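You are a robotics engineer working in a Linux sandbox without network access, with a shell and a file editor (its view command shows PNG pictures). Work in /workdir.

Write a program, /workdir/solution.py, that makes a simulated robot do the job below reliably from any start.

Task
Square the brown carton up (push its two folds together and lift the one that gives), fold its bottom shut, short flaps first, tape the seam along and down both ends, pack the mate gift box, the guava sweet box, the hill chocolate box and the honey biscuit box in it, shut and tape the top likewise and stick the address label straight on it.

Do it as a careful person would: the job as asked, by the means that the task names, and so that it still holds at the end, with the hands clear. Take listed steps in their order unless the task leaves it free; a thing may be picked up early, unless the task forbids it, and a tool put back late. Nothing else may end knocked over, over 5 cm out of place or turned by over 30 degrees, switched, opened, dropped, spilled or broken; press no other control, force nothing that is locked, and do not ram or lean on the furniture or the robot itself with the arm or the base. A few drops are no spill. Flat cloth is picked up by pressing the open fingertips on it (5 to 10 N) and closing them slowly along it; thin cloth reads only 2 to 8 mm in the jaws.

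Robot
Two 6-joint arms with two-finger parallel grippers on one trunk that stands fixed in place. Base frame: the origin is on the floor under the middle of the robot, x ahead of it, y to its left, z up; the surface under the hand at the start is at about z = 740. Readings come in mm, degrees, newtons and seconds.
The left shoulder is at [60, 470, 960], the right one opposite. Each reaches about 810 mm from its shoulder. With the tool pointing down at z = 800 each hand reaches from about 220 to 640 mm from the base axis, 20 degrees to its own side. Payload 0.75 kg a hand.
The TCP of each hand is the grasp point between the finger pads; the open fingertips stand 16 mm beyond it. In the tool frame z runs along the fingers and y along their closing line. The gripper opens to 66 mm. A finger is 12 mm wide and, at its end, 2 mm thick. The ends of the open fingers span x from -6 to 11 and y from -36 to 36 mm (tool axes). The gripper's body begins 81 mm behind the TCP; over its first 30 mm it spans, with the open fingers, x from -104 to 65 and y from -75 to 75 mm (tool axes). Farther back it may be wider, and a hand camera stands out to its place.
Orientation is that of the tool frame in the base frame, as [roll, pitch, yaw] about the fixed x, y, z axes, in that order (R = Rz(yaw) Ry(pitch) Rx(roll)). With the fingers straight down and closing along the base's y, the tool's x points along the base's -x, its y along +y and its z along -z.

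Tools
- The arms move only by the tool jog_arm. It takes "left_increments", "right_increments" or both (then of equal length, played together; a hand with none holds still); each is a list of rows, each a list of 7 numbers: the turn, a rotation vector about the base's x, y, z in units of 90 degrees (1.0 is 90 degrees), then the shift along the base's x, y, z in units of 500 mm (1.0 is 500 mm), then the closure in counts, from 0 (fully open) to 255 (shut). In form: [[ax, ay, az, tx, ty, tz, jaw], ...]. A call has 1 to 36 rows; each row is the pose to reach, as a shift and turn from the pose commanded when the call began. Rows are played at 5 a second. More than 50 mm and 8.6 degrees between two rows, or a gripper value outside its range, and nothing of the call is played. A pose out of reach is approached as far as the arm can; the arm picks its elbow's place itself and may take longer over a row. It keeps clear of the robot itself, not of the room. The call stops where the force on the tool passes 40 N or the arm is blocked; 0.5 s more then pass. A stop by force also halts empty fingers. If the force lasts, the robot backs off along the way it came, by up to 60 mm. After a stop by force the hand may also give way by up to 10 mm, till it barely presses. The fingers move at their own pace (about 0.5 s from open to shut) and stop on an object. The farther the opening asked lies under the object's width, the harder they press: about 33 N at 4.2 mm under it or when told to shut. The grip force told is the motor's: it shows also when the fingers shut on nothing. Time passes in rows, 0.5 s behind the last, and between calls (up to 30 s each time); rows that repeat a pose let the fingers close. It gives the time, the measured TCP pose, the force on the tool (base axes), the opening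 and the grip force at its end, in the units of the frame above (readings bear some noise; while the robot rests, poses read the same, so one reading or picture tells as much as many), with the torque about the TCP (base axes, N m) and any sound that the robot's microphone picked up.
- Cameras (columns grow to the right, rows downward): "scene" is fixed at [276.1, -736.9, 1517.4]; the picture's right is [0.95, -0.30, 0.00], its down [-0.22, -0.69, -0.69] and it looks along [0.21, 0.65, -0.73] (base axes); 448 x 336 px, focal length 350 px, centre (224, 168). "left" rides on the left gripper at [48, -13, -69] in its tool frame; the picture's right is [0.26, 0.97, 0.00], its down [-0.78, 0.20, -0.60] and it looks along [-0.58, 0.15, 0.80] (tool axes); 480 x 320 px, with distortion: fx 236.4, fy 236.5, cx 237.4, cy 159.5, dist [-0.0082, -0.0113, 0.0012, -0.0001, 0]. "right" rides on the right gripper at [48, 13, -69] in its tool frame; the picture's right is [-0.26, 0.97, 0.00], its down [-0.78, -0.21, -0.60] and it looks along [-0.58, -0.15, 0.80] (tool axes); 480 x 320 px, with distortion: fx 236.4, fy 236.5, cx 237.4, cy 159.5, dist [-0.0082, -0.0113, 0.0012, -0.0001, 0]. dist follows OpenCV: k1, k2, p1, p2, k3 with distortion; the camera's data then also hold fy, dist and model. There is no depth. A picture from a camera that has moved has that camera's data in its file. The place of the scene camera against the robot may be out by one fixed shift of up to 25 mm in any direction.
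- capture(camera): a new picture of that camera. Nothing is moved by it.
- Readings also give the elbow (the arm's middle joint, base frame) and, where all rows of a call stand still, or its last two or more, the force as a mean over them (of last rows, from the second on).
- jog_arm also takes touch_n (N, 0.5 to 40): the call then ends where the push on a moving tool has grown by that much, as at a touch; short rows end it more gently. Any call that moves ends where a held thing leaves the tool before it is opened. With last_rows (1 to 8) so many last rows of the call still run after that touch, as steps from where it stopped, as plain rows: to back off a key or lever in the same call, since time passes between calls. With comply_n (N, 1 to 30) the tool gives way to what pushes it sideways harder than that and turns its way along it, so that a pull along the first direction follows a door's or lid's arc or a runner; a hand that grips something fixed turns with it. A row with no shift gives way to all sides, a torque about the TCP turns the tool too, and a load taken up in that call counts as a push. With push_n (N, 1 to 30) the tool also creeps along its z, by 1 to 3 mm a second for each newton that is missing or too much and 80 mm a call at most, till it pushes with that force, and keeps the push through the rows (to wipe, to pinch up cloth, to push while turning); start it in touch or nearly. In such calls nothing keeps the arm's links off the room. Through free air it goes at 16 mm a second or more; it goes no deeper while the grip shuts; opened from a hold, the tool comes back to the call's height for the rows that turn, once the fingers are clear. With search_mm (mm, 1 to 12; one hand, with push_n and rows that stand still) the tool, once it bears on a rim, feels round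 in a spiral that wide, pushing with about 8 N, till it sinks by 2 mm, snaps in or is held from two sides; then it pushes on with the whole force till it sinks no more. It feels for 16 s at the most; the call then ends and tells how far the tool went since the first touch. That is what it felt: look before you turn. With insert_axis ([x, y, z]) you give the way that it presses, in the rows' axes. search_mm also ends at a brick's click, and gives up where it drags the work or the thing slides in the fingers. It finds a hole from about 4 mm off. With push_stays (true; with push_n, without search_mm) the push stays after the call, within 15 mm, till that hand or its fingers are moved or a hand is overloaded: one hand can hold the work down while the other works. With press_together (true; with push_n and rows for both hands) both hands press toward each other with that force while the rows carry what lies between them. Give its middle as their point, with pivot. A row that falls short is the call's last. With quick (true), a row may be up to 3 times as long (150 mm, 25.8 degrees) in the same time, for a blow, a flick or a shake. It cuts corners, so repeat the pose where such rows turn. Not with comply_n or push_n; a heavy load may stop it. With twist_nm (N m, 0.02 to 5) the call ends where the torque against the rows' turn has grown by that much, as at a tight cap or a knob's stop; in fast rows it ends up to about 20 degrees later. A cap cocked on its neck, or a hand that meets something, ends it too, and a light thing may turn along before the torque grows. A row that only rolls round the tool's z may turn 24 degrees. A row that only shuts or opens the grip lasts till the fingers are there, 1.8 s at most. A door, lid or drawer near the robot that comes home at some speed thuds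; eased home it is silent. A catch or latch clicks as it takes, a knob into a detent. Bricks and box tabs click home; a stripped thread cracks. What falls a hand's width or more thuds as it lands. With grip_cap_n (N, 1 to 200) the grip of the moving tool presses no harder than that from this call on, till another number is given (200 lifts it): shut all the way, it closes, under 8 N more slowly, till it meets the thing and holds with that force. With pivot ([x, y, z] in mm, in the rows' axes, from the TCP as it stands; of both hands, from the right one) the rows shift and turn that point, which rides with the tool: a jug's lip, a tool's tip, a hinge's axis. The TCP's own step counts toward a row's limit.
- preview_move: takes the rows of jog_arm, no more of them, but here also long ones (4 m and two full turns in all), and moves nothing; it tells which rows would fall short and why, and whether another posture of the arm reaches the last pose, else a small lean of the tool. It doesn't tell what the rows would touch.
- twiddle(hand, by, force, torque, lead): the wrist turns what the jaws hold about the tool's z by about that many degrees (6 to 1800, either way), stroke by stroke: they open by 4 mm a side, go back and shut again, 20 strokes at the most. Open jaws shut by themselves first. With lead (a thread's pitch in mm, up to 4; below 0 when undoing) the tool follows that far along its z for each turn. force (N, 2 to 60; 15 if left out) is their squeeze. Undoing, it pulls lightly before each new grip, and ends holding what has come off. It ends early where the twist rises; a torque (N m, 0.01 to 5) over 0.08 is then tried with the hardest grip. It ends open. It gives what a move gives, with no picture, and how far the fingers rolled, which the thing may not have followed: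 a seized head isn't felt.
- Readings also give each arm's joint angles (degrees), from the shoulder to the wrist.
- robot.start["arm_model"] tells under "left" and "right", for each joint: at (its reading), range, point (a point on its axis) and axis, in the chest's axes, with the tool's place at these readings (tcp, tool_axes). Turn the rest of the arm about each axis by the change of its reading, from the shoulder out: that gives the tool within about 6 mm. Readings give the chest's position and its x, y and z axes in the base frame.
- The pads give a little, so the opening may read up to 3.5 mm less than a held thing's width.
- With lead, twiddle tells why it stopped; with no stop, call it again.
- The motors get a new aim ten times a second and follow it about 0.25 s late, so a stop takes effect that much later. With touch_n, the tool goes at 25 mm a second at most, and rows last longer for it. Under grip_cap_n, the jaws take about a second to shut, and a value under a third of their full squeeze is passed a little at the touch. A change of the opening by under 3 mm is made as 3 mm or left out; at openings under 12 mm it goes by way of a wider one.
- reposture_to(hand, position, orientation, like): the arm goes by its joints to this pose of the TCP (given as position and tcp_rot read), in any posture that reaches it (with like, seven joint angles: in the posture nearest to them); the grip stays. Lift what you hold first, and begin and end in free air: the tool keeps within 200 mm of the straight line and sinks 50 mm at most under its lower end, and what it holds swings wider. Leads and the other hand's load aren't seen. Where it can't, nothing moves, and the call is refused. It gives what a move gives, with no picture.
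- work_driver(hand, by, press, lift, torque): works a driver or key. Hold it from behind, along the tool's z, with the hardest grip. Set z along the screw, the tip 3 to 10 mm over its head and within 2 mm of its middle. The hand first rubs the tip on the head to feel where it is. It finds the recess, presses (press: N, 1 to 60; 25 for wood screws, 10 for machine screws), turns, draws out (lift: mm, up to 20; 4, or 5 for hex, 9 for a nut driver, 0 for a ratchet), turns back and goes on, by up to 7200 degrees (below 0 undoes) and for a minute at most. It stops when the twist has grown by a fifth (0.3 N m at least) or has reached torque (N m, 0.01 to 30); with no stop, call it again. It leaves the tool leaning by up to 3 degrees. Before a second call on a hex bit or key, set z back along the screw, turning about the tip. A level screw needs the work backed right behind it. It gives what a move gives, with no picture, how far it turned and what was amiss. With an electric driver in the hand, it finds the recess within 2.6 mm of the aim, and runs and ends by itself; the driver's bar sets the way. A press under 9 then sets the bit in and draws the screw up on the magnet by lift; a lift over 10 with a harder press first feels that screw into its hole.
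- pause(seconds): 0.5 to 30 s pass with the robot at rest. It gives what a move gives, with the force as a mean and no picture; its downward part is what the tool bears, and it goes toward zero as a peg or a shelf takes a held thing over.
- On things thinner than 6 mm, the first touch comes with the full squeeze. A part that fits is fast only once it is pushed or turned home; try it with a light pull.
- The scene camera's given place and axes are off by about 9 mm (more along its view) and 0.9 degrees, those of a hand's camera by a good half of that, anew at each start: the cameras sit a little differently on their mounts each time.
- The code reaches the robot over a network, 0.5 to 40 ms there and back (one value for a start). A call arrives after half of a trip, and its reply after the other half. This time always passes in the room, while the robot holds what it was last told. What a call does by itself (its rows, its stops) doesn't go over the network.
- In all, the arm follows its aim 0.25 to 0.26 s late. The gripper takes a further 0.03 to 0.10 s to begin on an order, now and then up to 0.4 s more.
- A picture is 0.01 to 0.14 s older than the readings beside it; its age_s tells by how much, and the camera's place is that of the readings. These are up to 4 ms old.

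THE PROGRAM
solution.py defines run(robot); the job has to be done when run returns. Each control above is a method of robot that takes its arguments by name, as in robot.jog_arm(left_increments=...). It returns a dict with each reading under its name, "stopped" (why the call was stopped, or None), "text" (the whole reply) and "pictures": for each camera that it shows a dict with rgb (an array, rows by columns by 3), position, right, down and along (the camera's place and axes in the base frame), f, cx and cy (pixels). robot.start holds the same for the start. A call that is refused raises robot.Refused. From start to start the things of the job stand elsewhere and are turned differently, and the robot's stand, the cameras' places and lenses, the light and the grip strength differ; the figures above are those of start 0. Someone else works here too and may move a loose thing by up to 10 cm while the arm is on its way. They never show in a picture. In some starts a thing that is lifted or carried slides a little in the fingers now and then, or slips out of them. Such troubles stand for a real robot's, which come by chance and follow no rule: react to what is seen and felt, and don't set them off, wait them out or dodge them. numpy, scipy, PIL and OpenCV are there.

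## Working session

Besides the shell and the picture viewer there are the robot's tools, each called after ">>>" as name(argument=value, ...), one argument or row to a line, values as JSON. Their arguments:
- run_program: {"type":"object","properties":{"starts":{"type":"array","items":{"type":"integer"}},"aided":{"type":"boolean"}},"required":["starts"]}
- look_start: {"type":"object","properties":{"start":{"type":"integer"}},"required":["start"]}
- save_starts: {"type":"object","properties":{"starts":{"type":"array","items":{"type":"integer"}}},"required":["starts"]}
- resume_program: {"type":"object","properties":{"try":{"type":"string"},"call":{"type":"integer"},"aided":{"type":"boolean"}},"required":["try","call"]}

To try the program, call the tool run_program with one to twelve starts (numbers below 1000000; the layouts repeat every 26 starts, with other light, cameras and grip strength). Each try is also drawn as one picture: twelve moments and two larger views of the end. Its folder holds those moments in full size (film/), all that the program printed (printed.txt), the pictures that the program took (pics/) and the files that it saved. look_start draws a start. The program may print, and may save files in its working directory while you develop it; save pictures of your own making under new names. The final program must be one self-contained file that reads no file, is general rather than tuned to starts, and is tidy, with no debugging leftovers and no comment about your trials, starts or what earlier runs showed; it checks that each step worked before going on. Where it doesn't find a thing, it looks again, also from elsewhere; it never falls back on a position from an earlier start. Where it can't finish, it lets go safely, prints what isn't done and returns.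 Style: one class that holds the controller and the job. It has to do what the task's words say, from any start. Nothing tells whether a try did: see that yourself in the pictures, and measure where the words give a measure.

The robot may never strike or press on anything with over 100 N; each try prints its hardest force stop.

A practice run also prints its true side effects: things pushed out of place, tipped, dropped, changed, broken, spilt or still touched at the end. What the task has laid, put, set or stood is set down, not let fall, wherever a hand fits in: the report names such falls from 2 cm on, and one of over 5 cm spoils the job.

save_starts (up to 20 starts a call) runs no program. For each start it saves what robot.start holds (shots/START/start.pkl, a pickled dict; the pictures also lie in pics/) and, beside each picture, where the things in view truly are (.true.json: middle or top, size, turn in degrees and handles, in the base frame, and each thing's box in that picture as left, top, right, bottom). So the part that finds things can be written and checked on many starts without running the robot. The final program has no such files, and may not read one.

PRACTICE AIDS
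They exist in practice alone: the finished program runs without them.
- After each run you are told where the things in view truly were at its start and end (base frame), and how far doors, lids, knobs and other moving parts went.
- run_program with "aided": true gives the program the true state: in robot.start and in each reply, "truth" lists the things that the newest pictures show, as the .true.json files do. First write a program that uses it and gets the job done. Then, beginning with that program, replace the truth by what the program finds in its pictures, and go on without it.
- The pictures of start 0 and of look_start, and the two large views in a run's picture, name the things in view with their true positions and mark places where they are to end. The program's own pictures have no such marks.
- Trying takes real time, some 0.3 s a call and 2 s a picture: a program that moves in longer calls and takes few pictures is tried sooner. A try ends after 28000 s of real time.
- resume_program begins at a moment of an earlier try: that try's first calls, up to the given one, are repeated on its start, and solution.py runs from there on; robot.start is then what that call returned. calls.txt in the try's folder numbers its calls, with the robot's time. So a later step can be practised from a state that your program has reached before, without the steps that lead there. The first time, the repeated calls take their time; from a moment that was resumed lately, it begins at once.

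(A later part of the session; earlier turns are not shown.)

```bash
cd /workdir; cat src/c_see.py src/d_start.py
```

```text
    # Seeing

    def look(self, hand):
        """A picture from a hand's camera, with a mask for each colour."""
        reply = self.robot.capture(camera=hand)
        return self.view_of(hand, reply['pictures'][hand], self.joints(hand), self.read(hand))

    def view_of(self, hand, shot, joints, pose):
        lens = np.array([[shot['f'], 0, shot['cx']], [0, shot.get('fy', shot['f']), shot['cy']], [0, 0, 1]])
        rgb = cv2.undistort(shot['rgb'], lens, vec(*shot.get('dist', [0] * 5))).astype(np.float32)
        view = SimpleNamespace(hand=hand, lens=lens, rgb=rgb, joints=joints, eye=vec(*shot['position']),
                               axes=np.column_stack([shot['right'], shot['down'], shot['along']]))
        fingers = np.zeros(rgb.shape[:2], np.uint8)
        for side in (-1, 1):
            corners = [vec(x * (8 + .325 * d), side * (pose[2] / 2 - 2 + y * (6 + .46 * d)), FINGERTIP + 2 - d)
                       for d in (0, 72) for x in (-1, 1) for y in (0, 1)]
            pixels = self.project(view, corners @ pose[1].T + pose[0], np.zeros(15))
            cv2.fillConvexPoly(fingers, cv2.convexHull(pixels.astype(np.int32)), 1)
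        scene = rgb[..., 1][(fingers == 0) & (rgb.min(2) < 190)]
        smooth = cv2.GaussianBlur(rgb, (0, 0), .7) * np.float32(np.clip(105 / np.median(scene), 1, 2.5))
        light = np.log(smooth + 8)
        tint = light[..., ::2] - light[..., 1:2]
        table = (np.abs(tint - self.table_tint[hand]).max(2) < .13) & (tint.max(2) < -.06) & (smooth[..., 1] > 50)
        if table.mean() > .05:
            self.table_tint[hand] = np.median(tint[table], 0)
        tint = tint - self.table_tint[hand].astype(np.float32)
        nearest = np.argmin([(tint[..., 0] - r) ** 2 + (tint[..., 1] - b) ** 2 for _, r, b in TINTS], 0)
        names = [name for name, _, _ in TINTS]
        nearest[(smooth.max(2) < 13) | (fingers > 0) & (smooth.max(2) < 90)] = names.index('grey')
        masks = {name: (np.array(names) == name)[nearest].astype(np.float32) for name in set(names)}
        masks['white'] = masks['grey'] * (smooth.min(2) > 150)
        masks['hidden'] = cv2.morphologyEx(masks['grey'] - masks['white'], cv2.MORPH_OPEN, np.ones((4, 4)))
        for name, size in ('card', 5), ('white', 7), ('red', 7), ('purple', 7), ('yellow', 7), ('green', 11):
            solid = cv2.medianBlur(masks[name], 3)
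            masks[name] = cv2.morphologyEx(solid, cv2.MORPH_CLOSE, cv2.getStructuringElement(cv2.MORPH_ELLIPSE, (size, size)))
        eye, frame = self.camera(view)
        rays = np.dstack([*np.mgrid[:rgb.shape[0], :rgb.shape[1]][::-1], np.ones(rgb.shape[:2])]) @ (frame @ np.linalg.inv(lens)).T
        floor = (eye[0] - TABLE_EDGE) * rays[..., 2] > (eye[2] - TABLE) * rays[..., 0]
        masks['unclear'] = np.maximum(masks['hidden'], floor)  # the floor has the colour of card
        view.masks = masks
        return view

    def camera(self, view, fault=None):
        """The true place and axes of the camera that took a view."""
        fault = self.fault[view.hand] if fault is None else fault
        read, tool, _ = forward(view.hand, view.joints)
        true, true_tool, _ = forward(view.hand, view.joints + fault[:6])
        eye = true + fault[6:9] + true_tool @ ((view.eye - read) @ tool + fault[9:12])
        return eye, true_tool @ tool.T @ view.axes @ turn(fault[12:])

    def project(self, view, points, fault=None):
        eye, frame = self.camera(view, fault)
        rays = (points - eye) @ frame @ view.lens.T
        return rays[..., :2] / np.maximum(rays[..., 2:], 1)

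    def floor_map(self, views, colour, height):
        """Per cell of the table: 1 where the views show the colour at that height, -1 where another, 0 if hidden."""
        votes, weights = 0, 1e-3
        for view in views:
            pixels = self.project(view, self.cells + Z * height)
            rays = self.cells + Z * height - view.eye
            seen = sample(1 - view.masks['hidden'] * (.7 if colour == 'white' else 1), pixels)
            seen = seen * (rays[..., 2] ** 2 / (rays ** 2).sum(2)) ** 2
            votes, weights = votes + seen * (2 * sample(view.masks[colour], pixels) - 1), weights + seen
        return (votes / (weights + .05)).astype(np.float32)

    def scan(self, views, colour, height, size, yaws, allowed=True):
        """Where a level rectangle of a colour fits best, as (x, y, yaw) and a score up to 1."""
        chart, best = self.floor_map(views, colour, height), (None, -1)
        half = int(np.hypot(*size) / 2 / CELL) + 6
        grid = np.stack(np.mgrid[-half:half + 1, -half:half + 1], -1) * CELL
        for yaw in yaws:
            out = (np.abs(grid @ turn(Z * yaw)[:2, :2]) - vec(*size) / 2).max(2)
            inner, rim = out < 0, (out > 3) & (out < 22)
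            score = cv2.filter2D(chart, -1, (.6 * inner / inner.sum() - .4 * rim / rim.sum()).astype(np.float32),
                                 borderType=cv2.BORDER_CONSTANT) * allowed
            if score.max() > best[1]:
                best = vec(*self.cells[np.unravel_index(score.argmax(), score.shape)][:2], yaw), score.max()
        return best

    def cover(self, views, shape, guess, strides):
        """Shifts a model of card until its silhouettes cover the card in the views."""
        charts = [cv2.resize((2 * v.masks['card'] - 1) * (1 - v.masks['unclear']), None, fx=.25, fy=.25, interpolation=cv2.INTER_AREA)
                  for v in views]

        def score(values):
            total = 0
            for view, chart in zip(views, charts):
                silhouette = np.zeros(chart.shape, np.uint8)
                for corners in np.clip(self.project(view, shape(values)) * 2, -8000, 8000).astype(np.int32):
                    cv2.fillConvexPoly(silhouette, corners, 1, shift=3)
                total += (chart * silhouette).sum()
            return total

        best = vec(*guess)
        for scale, stride in itertools.product((4, 4, 4, 2, 2, 1, 1), np.diag(strides)[np.nonzero(strides)]):
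            best = max((best, best + stride * scale, best - stride * scale), key=score)
        return best

    def edges(self, view, colour, quads, reach):
        """Seeks the colour's edge across the model's outline: which points, their normals and where it was found."""
        face, edge, share, normal = outline(self.project(view, quads), view.rgb.shape)
        if not len(face):
            return None
        start = self.project(view, quads[face, edge] * (1 - share[:, None]) + quads[face, (edge + 1) % 4] * share[:, None])
        steps = np.arange(-reach - 4, reach + 4.1, .5)
        lines = start[:, None] + steps[:, None] * normal[:, None]
        total = np.cumsum(sample(view.masks[colour], lines), 1)
        fall, where = (2 * total[:, 8:-8] - total[:, :-16] - total[:, 16:]) / 8, steps[8:-8] + .25
        best = np.argmax(fall - .25 * np.abs(where) / reach, 1)
        shades = sample(view.rgb, lines)
        slope = np.linalg.norm(shades[:, 2:] - shades[:, :-2], axis=2) ** 3 * (np.abs(steps[1:-1] - where[best, None]) < 1.8)
        found = start + normal * (slope @ steps[1:-1] / (slope.sum(1) + 1e-9))[:, None]
        shown = 1 - view.masks['unclear' if colour == 'card' else 'hidden'] * (colour != 'white')
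        good = (fall.max(1) > .55) & (sample(shown, (found + 4 * normal)[None])[0] > .5)
        open_view = sample(shown, (start + 4 * normal)[None])[0] > .5
        return SimpleNamespace(view=view, face=face[good], edge=edge[good], share=share[good, None],
                               normal=normal[good], found=found[good], expected=(open_view | good).sum())

    def fit(self, views, model, guess, spread, reaches=(14, 8, 4, 3), calibrate=False, play=2):
        """Fits a model, which gives (colour, quads) pairs, to the outlines in the views.

        With `calibrate` the arms' faults are fitted along with it. Returns the values, their
        uncertainty, and the share of the outline in view that agrees within `play` pixels."""
        n = len(guess)
        prior, spread = vec(*guess), vec(*spread)
        values = prior.copy()
        if calibrate:
            prior, spread = np.r_[prior, np.zeros(30)], np.r_[spread, FAULT_SPREAD, FAULT_SPREAD]
            values = np.r_[values, self.fault[LEFT], self.fault[RIGHT]]

        def faults(v):
            return dict(zip(HANDS, v[n:].reshape(2, -1))) if calibrate else self.fault

        def misses(v):
            parts, fault, out = model(v[:n]), faults(v), []
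            for k, m in marks:
                quads = parts[k][1]
                points = quads[m.face, m.edge] * (1 - m.share) + quads[m.face, (m.edge + 1) % 4] * m.share
                out.append(((self.project(m.view, points, fault[m.view.hand]) - m.found) * m.normal).sum(1))
            return np.concatenate(out)

        for reach in reaches:
            marks = [(k, self.edges(view, colour, quads, reach))
                     for view in views for k, (colour, quads) in enumerate(model(values[:n]))]
            marks = [(k, m) for k, m in marks if m]
            if sum(len(m.face) for _, m in marks) < 8:
                return values[:n], spread[:n], 0
            miss = left = misses(values)
            slope = np.array([misses(values + step) - miss for step in np.eye(len(values)) * .02]).T / .02
            for scale in (reach, reach / 2, reach / 4, reach / 4):
                weighted = slope.T / (1 + (left / scale) ** 2) / EDGE_NOISE ** 2
                information = weighted @ slope + np.diag(spread ** -2.0)
                step = -np.linalg.solve(information, weighted @ miss + (values - prior) / spread ** 2)
                left = miss + slope @ step
            values = values + step
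            self.fault = faults(values)
        agree = (np.abs(left) < play).sum() / sum(m.expected for _, m in marks)
        return values[:n], np.sqrt(np.diag(np.linalg.inv(information)))[:n], agree

    # Finding the things

    def survey(self):
        """Finds everything on the table, and learns from these pictures how the arms' readings err."""
        stations = {LEFT: [((290, 260, 1200), (430, 130), 0), ((300, 90, 1120), (400, -110), 60),
                           ((440, 200, 1110), (430, -20), -55), ((330, 330, 1130), (430, 260), -20),
                           ((340, 290, 1130), (270, 250), 0)],
                    RIGHT: [((290, -340, 1220), (430, -270), 0), ((400, -480, 1130), (410, -300), 55),
                            ((330, -190, 1130), (410, -230), -60), ((370, -540, 1130), (460, -520), 10),
                            ((360, -520, 1130), (290, -540), 10)]}
        views = []
        for station in zip(*stations.values()):
            self.travel({h: [watching(h, vec(*eye), vec(*target, TABLE), roll)]
                         for h, (eye, target, roll) in zip(HANDS, station)})
            views += [self.look(h) for h in HANDS]
        self.study(views)

    def study(self, views):
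        x, y = self.cells[..., 0], self.cells[..., 1]
        place, score = self.scan(views[1::2], 'card', 10, (410, 270), range(-135, -44, 5), x > 220)
        if score < .3:
            raise RuntimeError('the flat carton is not to be seen')
        guess = place - 205 * heading(place[2])
        self.flat, _, agree = self.fit(views, lambda v: [('card', flat_shape(*v))], guess, (50, 50, 10),
                                       (32, 20, 12, 6, 4), calibrate=True)
        if agree < .5:
            raise RuntimeError('the flat carton does not look as it should')
        table = cv2.morphologyEx((self.floor_map(views, 'table', 0) > .3).astype(np.uint8), cv2.MORPH_OPEN, np.ones((7, 7)))
        self.tabletop = cv2.fillConvexPoly(np.zeros_like(table), cv2.convexHull(cv2.findNonZero(table)), 1) > 0
        found = {name: self.seek_box(name, views, y > place[1]) for name in BOXES}
        found = {name: box for name, box in found.items() if box is not None}

        def model(v):
            return [('card', flat_shape(*v[:3]))] + [(BOXES[name][0], faces(*block((*w[:2], TABLE), w[2], BOXES[name][1])))
                                                     for name, w in zip(found, v[3:].reshape(-1, 3))]

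        guess = np.r_[self.flat, np.ravel([(*box.foot[:2], box.yaw) for box in found.values()])]
        values = self.fit(views, model, guess, (50, 50, 10) * (len(found) + 1), (6, 4, 3), calibrate=True)[0]
        self.flat = values[:3]
        for name, w in zip(found, values[3:].reshape(-1, 3)):
            self.note_box(name, SimpleNamespace(foot=vec(*w[:2], TABLE), yaw=w[2], size=BOXES[name][1]))
        self.seek_label(views)
        self.seek_gun(views, y < place[1])
        self.floor = self.floor_map(views, 'table', 0) > 0
        for box in found.values():
            self.floor |= np.hypot(x - box.foot[0], y - box.foot[1]) < 75
        self.floor &= self.tabletop
        self.keep_free = self.body(LEFT, self.at_folds(*self.flat_spot(-90))[LEFT])
        self.goal = {h: self.corrected(h, self.aim[h], 1) for h in HANDS}

    def seek_box(self, name, views, region=True, expected=None):
        """Looks for a box on the table: where it is expected, else anywhere, lying flat or on its side."""
        colour, (length, width, height) = BOXES[name]
        best = None, .62
        tries = [(expected.size, 0, (*expected.foot[:2], expected.yaw))] if expected else []
        for size, handicap, place in tries + [((length, width, height), 0, None), ((length, height, width), .12, None)]:
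            if place is None:
                place, score = self.scan(views, colour, size[2], size[:2], range(0, 180, 10), self.tabletop & region)
                if score < .4:
                    continue
            values, doubt, agree = self.fit(views, lambda v: [(colour, faces(*block(v[:3], v[3], size)))],
                                            (*place[:2], TABLE, place[2]), (20, 20, 1.5, 10), play=3)
            if agree - handicap > best[1] and doubt[:2].max() < 6:
                best = SimpleNamespace(foot=vec(*values[:2], TABLE), yaw=values[3], size=size), agree - handicap
            if best[1] > .8:
                break
        return best[0]

    def note_box(self, name, box):
        self.boxes[name], self.obstacles[name] = box, block(box.foot, box.yaw, box.size)

    def see_boxes(self, views):
        """Notes the boxes that have been moved since they were last seen."""
        for name in set(self.boxes) - set(self.packed):
            box = self.seek_box(name, views, self.cells[..., 1] > -200, self.boxes[name])
            if box and norm(box.foot - self.boxes[name].foot) > 12:
                self.note_box(name, box)

    def seek_label(self, views):
        """Looks for the label on its feeder; its yaw points from its free end into the feeder."""
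        place, score = self.scan(views, 'white', LABEL_HEIGHT, LABEL, range(-60, 61, 6),
                                 self.tabletop & (self.cells[..., 1] > self.flat[1] - 60))
        if score < .4:
            return False
        self.label = self.fit(views, lambda v: [('white', faces(*block((*v[:2], TABLE), v[2], (*LABEL, LABEL_HEIGHT)))[:1])],
                              place, (20, 20, 10), (8, 4, 3))[0]
        self.note_label()
        return True

    def note_label(self):
        foot, yaw = vec(*self.label[:2], TABLE), self.label[2]
        self.obstacles['feeder'] = block(foot + 26 * heading(yaw), yaw, (122, 120, LABEL_HEIGHT + 1))
        self.obstacles['label'] = block(foot + (LABEL_HEIGHT - 4) * Z, yaw, (*LABEL, 8))

    def seek_gun(self, views, region=True):
        """Looks for the tape gun on the table, by the red of its handle and hub."""
        handle, score = self.scan(views, 'red', 42, (116, 24), range(-90, 90, 6), self.tabletop & region)
        if score < .35:
            return False
        chart = self.floor_map(views, 'red', 56) * self.tabletop

        def hub_seen(place):
            hub = place + turn(Z * place[2]) @ HUB
            return chart[np.linalg.norm(self.cells[..., :2] - hub[:2], axis=2) < 34].sum()

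        guess = max((vec(*handle[:2], yaw) + turn(Z * yaw) @ vec(93, 17, 0) for yaw in (handle[2], handle[2] + 180)), key=hub_seen)
        values, _, agree = self.fit(views, lambda v: [('red', gun_shape(vec(*v[:2], TABLE + 29), turn(Z * v[2])))],
                                    guess, (25, 25, 10), (16, 8, 4, 3))
        if agree < .55:
            return False
        self.gun = values
        self.obstacles['gun'] = block((*values[:2], TABLE), values[2], (307, 125, 58))
        return True

    def search(self, hand, what, seek, near):
        """Looks from further and further places round `near` until seek(views) succeeds."""
        views = []
        for offset in (0, 0), (0, 160), (0, -160), (130, 0), (-130, -60), (-130, 120):
            target = vec(*(near[:2] + offset), TABLE)
            toward = unit((SHOULDER[hand] - target) * (1, 1, 0))
            poses = [watching(hand, target + toward * back + Z * 400, target) for back in range(40, 400, 40)]
            poses = [p for p in poses if leeway(hand, p) > 5]
            if poses:
                self.repose(hand, poses[0], False)
                views.append(self.look(hand))
                if seek(views):
                    return
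        raise RuntimeError(f'the {what} is not to be seen')

    # The boxes

    def box_grip(self, box, end, lean, offset=0, tilt=0):
        """The open jaws astride a box, with the camera toward one of its ends."""
        way = heading(box.yaw) * end
        height = max(box.size[2] - 18, 6 + OPEN / 2 * sin(abs(tilt)))
        return tips_at(box.foot + way * offset + Z * height, turn(way * tilt) @ leaning(way, (way, lean)), OPEN)

    def free_grip(self, hand, blocks, *grip, tilts=(0, 9, -9, 17, -17)):
        """Such a grip that the hand can reach, tilted sideways as little as it must be; else None."""
        for tilt in tilts:
            pose = self.box_grip(*grip, tilt)
            if (all(leeway(hand, p) > 3 for p in (pose, backed(pose, 50), raised(pose)))
                    and all(clearance(self.body(hand, p), blocks) > 4 for p in (pose, backed(pose, 50)))):
                return pose
        return None

    def packing_ends(self, name, box):
        """The ends of a box with which the left hand can take it as it must for packing."""
        blocks = self.blocks(name, 'table', 'carton') + [block((*PACK_SPOT[:2], TABLE), PACK_SPOT[2], (200, 265, 195))]
        return [end for end in (1, -1) if self.free_grip(LEFT, blocks, box, end, *STACKS[name][1:])]

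    def well_placed(self, name, box):
        shape = block(box.foot, box.yaw, box.size)
        return (faces(*shape)[..., 1].min() > max(105, self.flat[1] + 60) and clearance(self.keep_free, [shape]) > 14
                and bool(self.packing_ends(name, box)))

    def parking_plan(self, name, hand, suits, span):
        """A grip on a box, a free spot in a span of y that suits it, and the pose there."""
        box, blocks = self.boxes[name], self.blocks(name, 'table')
        grips = [(end, lean) for lean in (0, 15, -15, 28, -25, 38) for end in (1, -1)
                 if self.free_grip(hand, blocks, box, end, lean, 0)][:3]
        rim = np.array([(a, b, 0) for a in np.linspace(-.5, .5, 5) for b in (-.5, 0, .5)]) * box.size
        floor = cv2.erode(self.floor.astype(np.uint8), np.ones((7, 7)))
        spots = sorted(itertools.product(range(240, 640, 15), range(*span, 15), range(0, 180, 15)),
                       key=lambda s: s[1] + .5 * abs(s[0] - 340) + .4 * abs(s[2] - 90))
        for gap, (x, y, yaw) in itertools.product((34, 24), spots if grips else ()):
            points = rim @ turn(Z * yaw).T + (x, y, TABLE + 10)
            cells = np.round((points - self.cells[0, 0])[:, :2] / CELL).astype(int)
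            if (norm(vec(x, y, 0) - SHOULDER[hand] * (1, 1, 0)) > 720 or clearance(points, blocks) < gap
                    or not floor[tuple(np.minimum(cells, np.array(floor.shape) - 1).T)].all()):
                continue
            spot = SimpleNamespace(foot=vec(x, y, TABLE), yaw=yaw, size=box.size)
            for (end, lean), way in itertools.product(grips, (1, -1)) if suits(spot) else ():
                if place := self.free_grip(hand, blocks, spot, way, lean, 0, tilts=[0] if hand == LEFT else (0, 12, -12)):
                    return end, lean, spot, shifted(place, 0, 0)
        return None

    def find_box(self, name, hand=LEFT):
        def seek(views):
            box = self.seek_box(name, views, self.cells[..., 1] > -330)
            if box:
                self.note_box(name, box)
            return box

        self.search(hand, name, seek, self.boxes[name].foot if name in self.boxes else vec(400, 150, TABLE))

    def take_box(self, hand, name, end, lean, offset=0):
        """Looks closely at a box and grips it. Returns False if it has to be planned anew."""
        box, blocks = self.boxes[name], self.blocks(name, 'table')
        grip = self.free_grip(hand, blocks, box, end, lean, offset) or self.box_grip(box, end, lean, offset)
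        stations = [shifted(backed(grip, back), grip[1][:, 0] * aside + up * Z) for back, aside, up in ((105, 22, 0), (75, 0, 0), (40, 0, 45))]
        self.travel({hand: [max(stations, key=lambda p: min(leeway(hand, p), clearance(self.body(hand, p), blocks) - 5, 3))]})
        seen = self.seek_box(name, [self.look(hand)], np.linalg.norm(self.cells - box.foot, axis=2) < 150, box)
        if not seen:
            self.find_box(name, hand)
            return False
        seen.yaw = box.yaw + wrap(seen.yaw - box.yaw, 180)
        self.note_box(name, seen)
        if norm(seen.foot - box.foot) > 14 or abs(seen.yaw - box.yaw) > 10 or seen.size != box.size:
            return False
        twist = turn(Z * (seen.yaw - box.yaw))
        grip = seen.foot + twist @ (grip[0] - box.foot), twist @ grip[1], OPEN
        self.go(hand, backed(grip, 36))
        self.settle([hand])
        self.go(hand, grip, step=15)
        if self.lag(hand) @ grip[1][:, 2] < 9:
            self.grip([hand], 0, grip_cap_n=14)
            if self.holds(hand, box.size[1] + 2, 7):
                upright = self.box_grip(seen, end, lean, offset)
                corners = faces(*self.obstacles.pop(name)).reshape(-1, 3)
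                self.load[hand] = (corners - upright[0]) @ upright[1]
                return True
        self.go(hand, grip, backed(grip, 70), step=20, grip_cap_n=200)
        return False

    def carried(self, hand, name, stop):
        """Whether the box is still in the hand; if not, it is looked for where it fell."""
        if not stop and self.holds(hand, self.boxes[name].size[1] + 2, 7):
            return True
        self.load[hand] = np.zeros((0, 3))
        self.boxes[name].foot = vec(*self.tips(hand)[:2], TABLE)
        self.go(hand, backed(self.goal[hand], 40, OPEN), grip_cap_n=200)
        self.find_box(name, hand)
        return False

    def put_box(self, hand):
        self.grip([hand], OPEN, grip_cap_n=200)
        self.load[hand] = np.zeros((0, 3))

    def park(self, name, relay):
        """Tries to move a box out of the carton's way or, as a relay, to where the left hand reaches it well.

        Returns False if there is no way to."""
        def handy(spot):
            return any(self.free_grip(LEFT, self.blocks(name, 'table'), spot, end, 0, 0) for end in (1, -1))

        hand = RIGHT if relay else LEFT
        plan = (self.parking_plan(name, hand, handy, (-90, 200)) if relay else
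                self.parking_plan(name, hand, lambda spot: self.well_placed(name, spot), (150, 460)))
        if not plan:
            return False
        end, lean, spot, place = plan
        other = LEFT if relay else RIGHT
        if relay or self.goal[RIGHT][0][1] > -250:
            self.travel({other: [shifted(self.resting(other), -SIDE[other] * 120 * Y)]})
        if self.take_box(hand, name, end, lean):
            stop = self.travel({hand: [raised(self.goal[hand]), raised(place)]}, step=55, swing=14, hold=0)
            if self.carried(hand, name, stop) and self.carried(hand, name, self.go(hand, shifted(place, -2 * Z), step=20)):
                self.put_box(hand)
                self.go(hand, backed(place, 60, OPEN))
                self.note_box(name, spot)
        return True

    def make_room(self):
        """Moves the boxes that lie where the carton will be worked on; returns whether there were any to move."""
        for name in BOXES:
            if name not in self.boxes:
                self.find_box(name)
        for moves in range(14):
            astray = sorted((n for n in BOXES if not self.well_placed(n, self.boxes[n])), key=lambda n: -self.boxes[n].foot[1])
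            if not any(self.park(name, relay) for relay in (False, True) for name in astray):
                break
        if min(box.foot[1] for box in self.boxes.values()) < 120:
            raise RuntimeError('a box is in the way and cannot be moved')
        return moves > 0
```

```bash
cd /workdir; cat src/f_flaps.py src/g_tape.py
```

```text
    # The flaps

    def note_carton(self, rim, values):
        """`values` are those of carton_shape: place, shear and the flaps' angles."""
        self.carton = SimpleNamespace(rim=rim, place=vec(*values[:3]), shear=values[3], flaps=vec(*values[4:]))
        size = 2 * HALF_WIDTH + 6, 2 * HALF_LENGTH + 6 + 2 * HALF_WIDTH * abs(sin(values[3])), rim - TABLE + FLAP * cos(min(values[4:]))
        self.obstacles['carton'] = block((*values[:2], TABLE), values[2], size)

    def see_carton(self, views, flaps=None):
        """Finds the standing carton, with its flaps near the given angles, or as they were."""
        c = self.carton
        self.note_carton(c.rim, self.find_card(views, lambda *v: carton_shape(c.rim, *v), [(*c.place, c.shear, *(flaps or c.flaps))],
                                               (8, 8, 2, 0, 0, 0, 0, 0), (30, 30, 10, 8, 8, 8, 8, 8)))

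    def frame(self, place=None):
        """The middle of the carton's rim, and its axes along and across."""
        x, y, yaw = self.carton.place if place is None else place
        return vec(x, y, self.carton.rim), heading(yaw + 90), heading(yaw)

    def spot_near(self, spot):
        """A place for the standing carton, drawn back from `spot` as far as the label's feeder demands."""
        def cost(place):
            points = np.array([turn(Z * place[2]) @ vec(a, b, 0) for a in np.linspace(-89, 89, 9) for b in np.linspace(-124, 124, 11)])
            gap = clearance(points + (*place[:2], TABLE + LABEL_HEIGHT), self.blocks('table', 'carton', *BOXES))
            return norm(place - spot) + 4 * max(0, 18 - gap)

        return min((vec(*spot) - (x, y, 0) for x in (0, 7, 14, 21) for y in (0, 10, 20)), key=cost)

    def on_flap(self, hinge, out, angle, radius, tool, opening):
        """The outer fingertip on a flap that is folded in by an angle."""
        point = hinge + radius * (Z * cos(angle) - out * sin(angle)) + 2 * (out * cos(angle) + Z * sin(angle))
        return tips_at(point, tool, opening, np.sign(tool[:, 1] @ out))

    def on_short_flap(self, hand, angle, opening, place=None, shear=0, lean=17, radius=None):
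        """The left hand works the near short flap and the right hand the far one."""
        middle, along, across = self.frame(place)
        end, across = -SIDE[hand], turn(Z * shear) @ across
        out = end * np.cross(Z, across)
        tool = leaning(end * across, (end * across, lean - min(angle, 84) / 12), (out, min(angle / 2, 45)))
        hinge = middle + end * HALF_LENGTH * along - 4 * Z - 12 * across
        return self.on_flap(hinge, out, angle, radius or 66 - min(angle, 100) / 10, tool, opening)

    def fold_short_flaps(self, spot):
        """Squares the carton by its short flaps and folds them in; the hands stay on them."""
        for _ in range(3):
            c = self.carton
            pinch = {h: next(p for p in (self.on_short_flap(h, 0, 4, None, c.shear, lean) for lean in range(17, 42, 3))
                             if leeway(h, backed(p, 45)) > 3) for h in HANDS}
            self.travel({h: [backed(pinch[h], 48, OPEN)] for h in HANDS})
            self.move({h: [shifted(pinch[h], 0, OPEN)] for h in HANDS}, step=20)
            self.grip(HANDS, 0)
            if all(self.holds(h, 4, 2.2) for h in HANDS):
                break
            self.move({h: [shifted(pinch[h], 0, OPEN), backed(pinch[h], 48, OPEN)] for h in HANDS})
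            self.see_carton(self.overview())
        else:
            raise RuntimeError('the short flaps are not to be gripped')
        self.move({h: [shifted(self.on_short_flap(h, 0, 4, c.place + (spot - c.place) * k, c.shear + (2 - c.shear) * k), 0, 0)
                       for k in (.25, .5, .75, 1)] for h in HANDS}, step=15, swing=4, hold=1)
        self.note_carton(c.rim, (*spot, 0, 0, 0, 0, 0))
        wipe = (8, 12), (16, 18), (24, 24), (34, 30), (46, 36), (60, 40), (75, 36), (90, 28), (100, 20)
        if not self.follow({h: [self.on_short_flap(h, *w) for w in wipe] for h in HANDS}):
            raise RuntimeError('the short flaps do not fold')

    def wedged(self, distance, up, lean, opening):
        """The right hand over the seam, by its far fingertip."""
        middle, along, across = self.frame()
        tool = leaning(-across, (-across, 13), (-along, lean))
        return tips_at(middle + distance * along + up * Z, tool, opening, np.sign(tool[:, 1] @ -along))

    def on_long_flap(self, hand, *way):
        """The side of the shut fingers on a long flap's edge, through (angle, press).

        A push on the flap's face would slide the carton. The left hand works the back flap."""
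        middle, along, across = self.frame()
        out, (distance, slant), poses = -SIDE[hand] * across, {LEFT: (95, 27), RIGHT: (-10, 0)}[hand], []
        for angle, press in way:
            tool = leaning(out, (out, np.interp(angle, (20, 90), (83, 55))), (along, slant))
            edge = middle + distance * along + (HALF_WIDTH + 1 - FLAP * sin(angle)) * out + FLAP * cos(angle) * Z
            poses.append((edge - press * Z - tool @ vec(12, 0, 1), tool, 0))
        return poses

    def trap_short_flaps(self):
        """Holds both short flaps down with the outsides of the right fingers until the back flap lies over them."""
        self.drop_lead(*HANDS)
        wedge = (-62, -14, 38, 20), (-48, -16, 26, 24), (-34, -21, 16, 40), (-28, -27, 7, OPEN)
        self.move({LEFT: [self.on_short_flap(LEFT, 104, 0, radius=r) for r in (50, 46, 46, 46)],
                   RIGHT: [self.wedged(*a) for a in wedge]}, step=12)
        self.settle([RIGHT], tries=1)
        self.go(LEFT, shifted(self.on_short_flap(LEFT, 80, 0, radius=46), 40 * Z + 25 * self.frame()[1]),
                *self.on_long_flap(LEFT, (50, -75), (0, -22)), swing=8)
        self.go(LEFT, *self.on_long_flap(LEFT, (0, 22), (15, 22), (30, 20), (45, 17), (57, 15)), step=10)
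        self.go(RIGHT, self.wedged(-20, -27, 3, 40), self.wedged(-10, 70, 0, 20), *self.on_long_flap(RIGHT, (45, -70), (0, -22)), swing=8)

    def fold_long_flaps(self):
        """Creases each long flap flat; they spring half way back, and keep the short ones down."""
        self.trap_short_flaps()
        down, up = ((70, 14), (82, 14), (92, 18), (92, 18)), ((72, 0), (52, -8), (45, -45))
        self.move({LEFT: self.on_long_flap(LEFT, *down, *up),
                   RIGHT: self.on_long_flap(RIGHT, (0, -10), (0, 5), (0, 22), (10, 22), (20, 22), (30, 20), (45, 17))}, step=12)
        self.go(RIGHT, *self.on_long_flap(RIGHT, (57, 15), *down, *up), step=12)
        self.note_carton(self.carton.rim, (*self.carton.place, 0, 88, 88, 50, 50))
        self.see_carton(self.overview())
        if self.carton.flaps[2:].min() < 30:
            raise RuntimeError('the long flaps do not fold')

    # Taping

    def on_handle(self, up, opening):
        """The right hand on the handle of the gun where it lies."""
        frame = turn(Z * self.gun[2])
        return vec(*self.gun[:2], TABLE + 29 + up) + frame @ HANDLE, frame @ turn(Y * -36) @ turn(X * 180), opening

    def rolling(self, distance, up, tilt, aside=0):
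        """The right hand with the gun's roller at a place by the seam, and its handle raised by `tilt`."""
        middle, along, across = self.frame()
        frame = np.column_stack([-along * cos(tilt) - Z * sin(tilt), Z * cos(tilt) - along * sin(tilt), -across])
        roller = middle + distance * along + (aside + self.gun_aside) * across + (up + 2) * Z
        return roller + frame @ (GUN_GRIP - ROLLER), frame @ GUN_SAG, 0

    def take_gun(self, near):
        """Looks closely at the gun and lifts it, at first with a light grip, so that it sags as far as it ever will."""
        for _ in range(6):
            if self.gun is None:
                self.search(RIGHT, 'tape gun', lambda views: self.seek_gun(views, self.cells[..., 1] < near[1] + 280), near)
            before = self.gun
            self.travel({RIGHT: [self.on_handle(140, OPEN)]})
            if not self.seek_gun([self.look(RIGHT)], np.linalg.norm(self.cells[..., :2] - before[:2], axis=2) < 240):
                self.gun = None
            elif norm(self.gun[:2] - before[:2]) < 25 and abs(wrap(self.gun[2] - before[2])) < 12:
                self.go(RIGHT, self.on_handle(42, 56))
                self.settle([RIGHT])
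                self.go(RIGHT, self.on_handle(0, 56), step=15)
                self.settle([RIGHT], tries=1)
                self.grip([RIGHT], 0, grip_cap_n=20)
                lifted = self.holds(RIGHT, 23, 3) and not self.go(RIGHT, *(self.on_handle(up, 0) for up in (10, 22, 36, 52, 70, 95, 120, 145, 170)))
                self.grip([RIGHT], 0, grip_cap_n=200)
                if lifted:
                    self.load[RIGHT] = (GUN_HULL - GUN_GRIP) @ GUN_SAG
                    del self.obstacles['gun']
                    return
                self.go(RIGHT, self.on_handle(0, 0), self.on_handle(0, 56), self.on_handle(60, 56), step=15)
        raise RuntimeError('the tape gun is not to be gripped')

    def has_gun(self, stop=None):
        if stop == 'slip' or not self.holds(RIGHT, 25, 8):
            self.load[RIGHT] = np.zeros((0, 3))
        return len(self.load[RIGHT]) > 0

    def bring_gun(self, pose, left):
        """Carries the gun to a pose, and the left hand to another; if it has slipped out, it is picked up again."""
        for _ in range(3):
            if not self.has_gun():
                self.gun, near = None, self.tips(RIGHT)
                self.go(RIGHT, shifted(self.goal[RIGHT], 50 * Z, OPEN))
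                self.travel({LEFT: [self.resting(LEFT)]})
                self.take_gun(near)
            if self.has_gun(self.travel({RIGHT: [pose], LEFT: [left]}, step=55, swing=12)):
                return
        raise RuntimeError('the tape gun keeps slipping out')

    def put_gun(self):
        for _ in range(3):
            self.gun = self.gun_home
            self.bring_gun(self.on_handle(170, 0), self.resting(LEFT))
            self.gun = self.gun_home
            if self.has_gun(self.go(RIGHT, self.on_handle(75, 0))):
                break
        self.go(RIGHT, self.on_handle(0, 0), step=12, hold=1)
        self.load[RIGHT] = np.zeros((0, 3))
        self.grip([RIGHT], 56)
        self.go(RIGHT, self.on_handle(110, 56), step=28)
        self.obstacles['gun'] = block((*self.gun[:2], TABLE), self.gun[2], (307, 125, 58))

    def astride(self, up):
        """The left hand with a fingertip on each long flap."""
        middle, along, _ = self.frame()
        return tips_at(middle + 62 * along + (up + 2) * Z, leaning(-along, (along, 38)), OPEN)

    def beside_seam(self, up):
        """The left hand with both fingertips on the back flap, clear of the tape."""
        middle, along, across = self.frame()
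        return tips_at(middle + 20 * along + 70 * across + (up + 2) * Z, leaning(across, (across, 45)), 56)

    def along_seam(self):
        """The left hand where its camera looks along the seam."""
        middle, along, across = self.frame()
        return watching(LEFT, middle + 225 * along + 20 * across + 185 * Z, middle - 45 * along + 10 * Z)

    def sight_gun(self, flaps):
        """Notes how far aside the gun has to be aimed for its roller to be on the seam."""
        view, c, (position, tool, _) = self.look(LEFT), self.carton, self.pose(RIGHT)
        frame = tool @ GUN_SAG.T
        roller = position + frame @ (ROLLER - GUN_GRIP)
        place, _, carton_agrees = self.fit([view], lambda v: [('card', carton_shape(c.rim, *v, 0, *flaps))],
                                           c.place, (12, 12, 4), (20, 12, 6, 4))
        miss, _, gun_agrees = self.fit([view], lambda v: [('orange', tape_shape(roller + frame @ v[:3], frame @ turn(Y * v[3])))],
                                       (0, 0, 0, 0), (6, 6, 20, 3), (28, 16, 8, 4))
        if min(carton_agrees, gun_agrees) > .3:
            middle, _, across = self.frame(place)
            aside = (roller + frame @ miss[:3] - middle) @ across
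            c.place[2] = (c.place[2] + place[2]) / 2
            middle, _, across = self.frame()
            self.gun_aside = (roller - middle) @ across - aside

    def roll(self, *way, step=10, **options):
        """Takes the gun through places as `rolling` has them; returns the sounds that it made."""
        self.heard = ''
        if self.has_gun():
            self.has_gun(self.go(RIGHT, *(self.rolling(*place) for place in way), step=step, swing=4, **options))
        return self.heard

    def start_tape(self, low):
        """Presses the roller on the far end till the tape is heard to run off. Returns where it is aimed, or None."""
        self.roll((-166, 20, 82), (-162, -10, 90), step=30)
        sighted = self.gun_aside
        for aim, aside in (-88, 0), (-82, 16), (-82, -16), (-72, 0):
            self.gun_aside = sighted + aside
            self.roll((-157, low, 95), step=30)
            self.roll((aim, low, 100, 10), hold=1)
            if 'rip' in self.roll((aim, low + 27, 100, 10), step=7):
                return aim
            self.roll((-157, low + 27, 92), step=25)
        self.roll((-160, 0, 88), (-168, 45, 74), step=25)
        return None

    def roll_along(self, aim):
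        """Rolls over the far edge and along the seam, till the roller drops over the near edge. Returns where that was."""
        self.roll((aim, 0, 100, 10), (aim - 8, 12, 98, 8), (aim - 8, 21, 96, 5), (aim - 8, 8, 90, 0), (-62, 4, 66, -4), step=8)
        along = self.frame()[1]
        self.go(LEFT, self.astride(15), shifted(self.astride(35), 45 * along), self.along_seam(), step=45, swing=8.4, hold=1)
        self.sight_gun((90, 90, 90, 90))
        self.go(LEFT, shifted(self.beside_seam(60), 110 * along), self.beside_seam(35), step=45, swing=8.4)
        self.go(LEFT, self.beside_seam(-14), step=14)
        self.roll((-30, 2, 60), (40, -2, 52), (90, -5, 40), (112, -5, 34), step=14)
        level = self.lag(RIGHT)[2]
        for edge in range(122, 175, 7):
            self.roll((edge, -5, 32), step=7)
            if self.lag(RIGHT)[2] > level + 5:
                break
        return edge

    def end_tape(self, edge, low):
        """Rolls down the near end, and raises the handle till the blade cuts. Returns whether it was heard to."""
        self.roll((edge, 0, 26), (edge - 4, 2, 22), (114, -1, 22), (105, -5, 22), (105, low, 22), step=7)
        cut = any('snap' in self.roll((105, low, tilt - 20), (108, low, tilt - 10), (120, low, tilt - 4), (140, low, tilt), step=7)
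                  for tilt in (56, 66))
        self.roll((165, -20, 58), (175, 10, 58), (175, 70, 58), (175, 70, 58, -100), step=25)
        return cut

    def lay_tape(self, tab):
        """Rolls tape up the far end, along the seam and down the near end, while the left hand holds the carton.

        Tape only takes where the roller bears hard on the card, so the roller is aimed well into the carton;
        the jaws and the joints give. Returns whether a strip was laid and cut."""
        self.gun_aside = 0
        self.bring_gun(self.rolling(-168, 45, 74), self.along_seam())
        self.sight_gun(self.carton.flaps)
        self.travel({LEFT: [self.astride(75)]})
        self.go(LEFT, self.astride(40), self.astride(-14), step=15)
        if self.tips(LEFT)[2] > self.carton.rim + 20:
            raise RuntimeError('the long flaps do not go down')
        aim = self.start_tape(15 - tab)
        laid = aim is not None and self.end_tape(self.roll_along(aim), 26 - tab)
        self.go(LEFT, shifted(self.goal[LEFT], 65 * Z))
        return laid

    def taped(self, view, start, end):
        """The share of a line that is orange in a view: as red as the card beside it, but less blue."""
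        points = np.linspace(start, end, 20) + vec(10, -10, -58, 58)[:, None, None] * self.frame()[2]
        shades = np.log(sample(view.rgb, self.project(view, points)) + 8)
        red, _, blue = (shades[:2] - np.median(np.vstack(shades[2:]), 0)).T
        return ((red > -.3) & (red - blue > .14)).any(1).mean()

    def tape_seen(self):
        """Whether the strip is seen to come along the seam and to go down the near end; farther off it glares."""
        middle, along, across = self.frame()
        self.travel({LEFT: [watching(LEFT, middle + 235 * along + 150 * across + 190 * Z, middle + 50 * along)]})
        view, c = self.look(LEFT), self.carton
        place = self.fit([view], lambda v: [('card', carton_shape(c.rim, *v, 0, 90, 90, 90, 90))], c.place, (10, 10, 3), (14, 10, 6, 4))[0]
        middle, along, _ = self.frame(place)
        end = middle + (HALF_LENGTH + 2) * along
        shares = self.taped(view, middle + 20 * along + 2 * Z, middle + 112 * along + 2 * Z), self.taped(view, end - 12 * Z, end - 34 * Z)
        if max(shares) > .5:
            c.flaps[:] = 90
        return min(shares) > .72

    def tape(self, tab):
        self.take_gun(vec(450, -520, TABLE))
        self.gun_home = self.gun
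        taped = any(self.lay_tape(tab) and self.tape_seen() for _ in range(3))
        self.put_gun()
        self.see_carton(self.overview(), (90, 90, 90, 90))
        if not taped:
            raise RuntimeError('the tape does not lie all along the seam')
```

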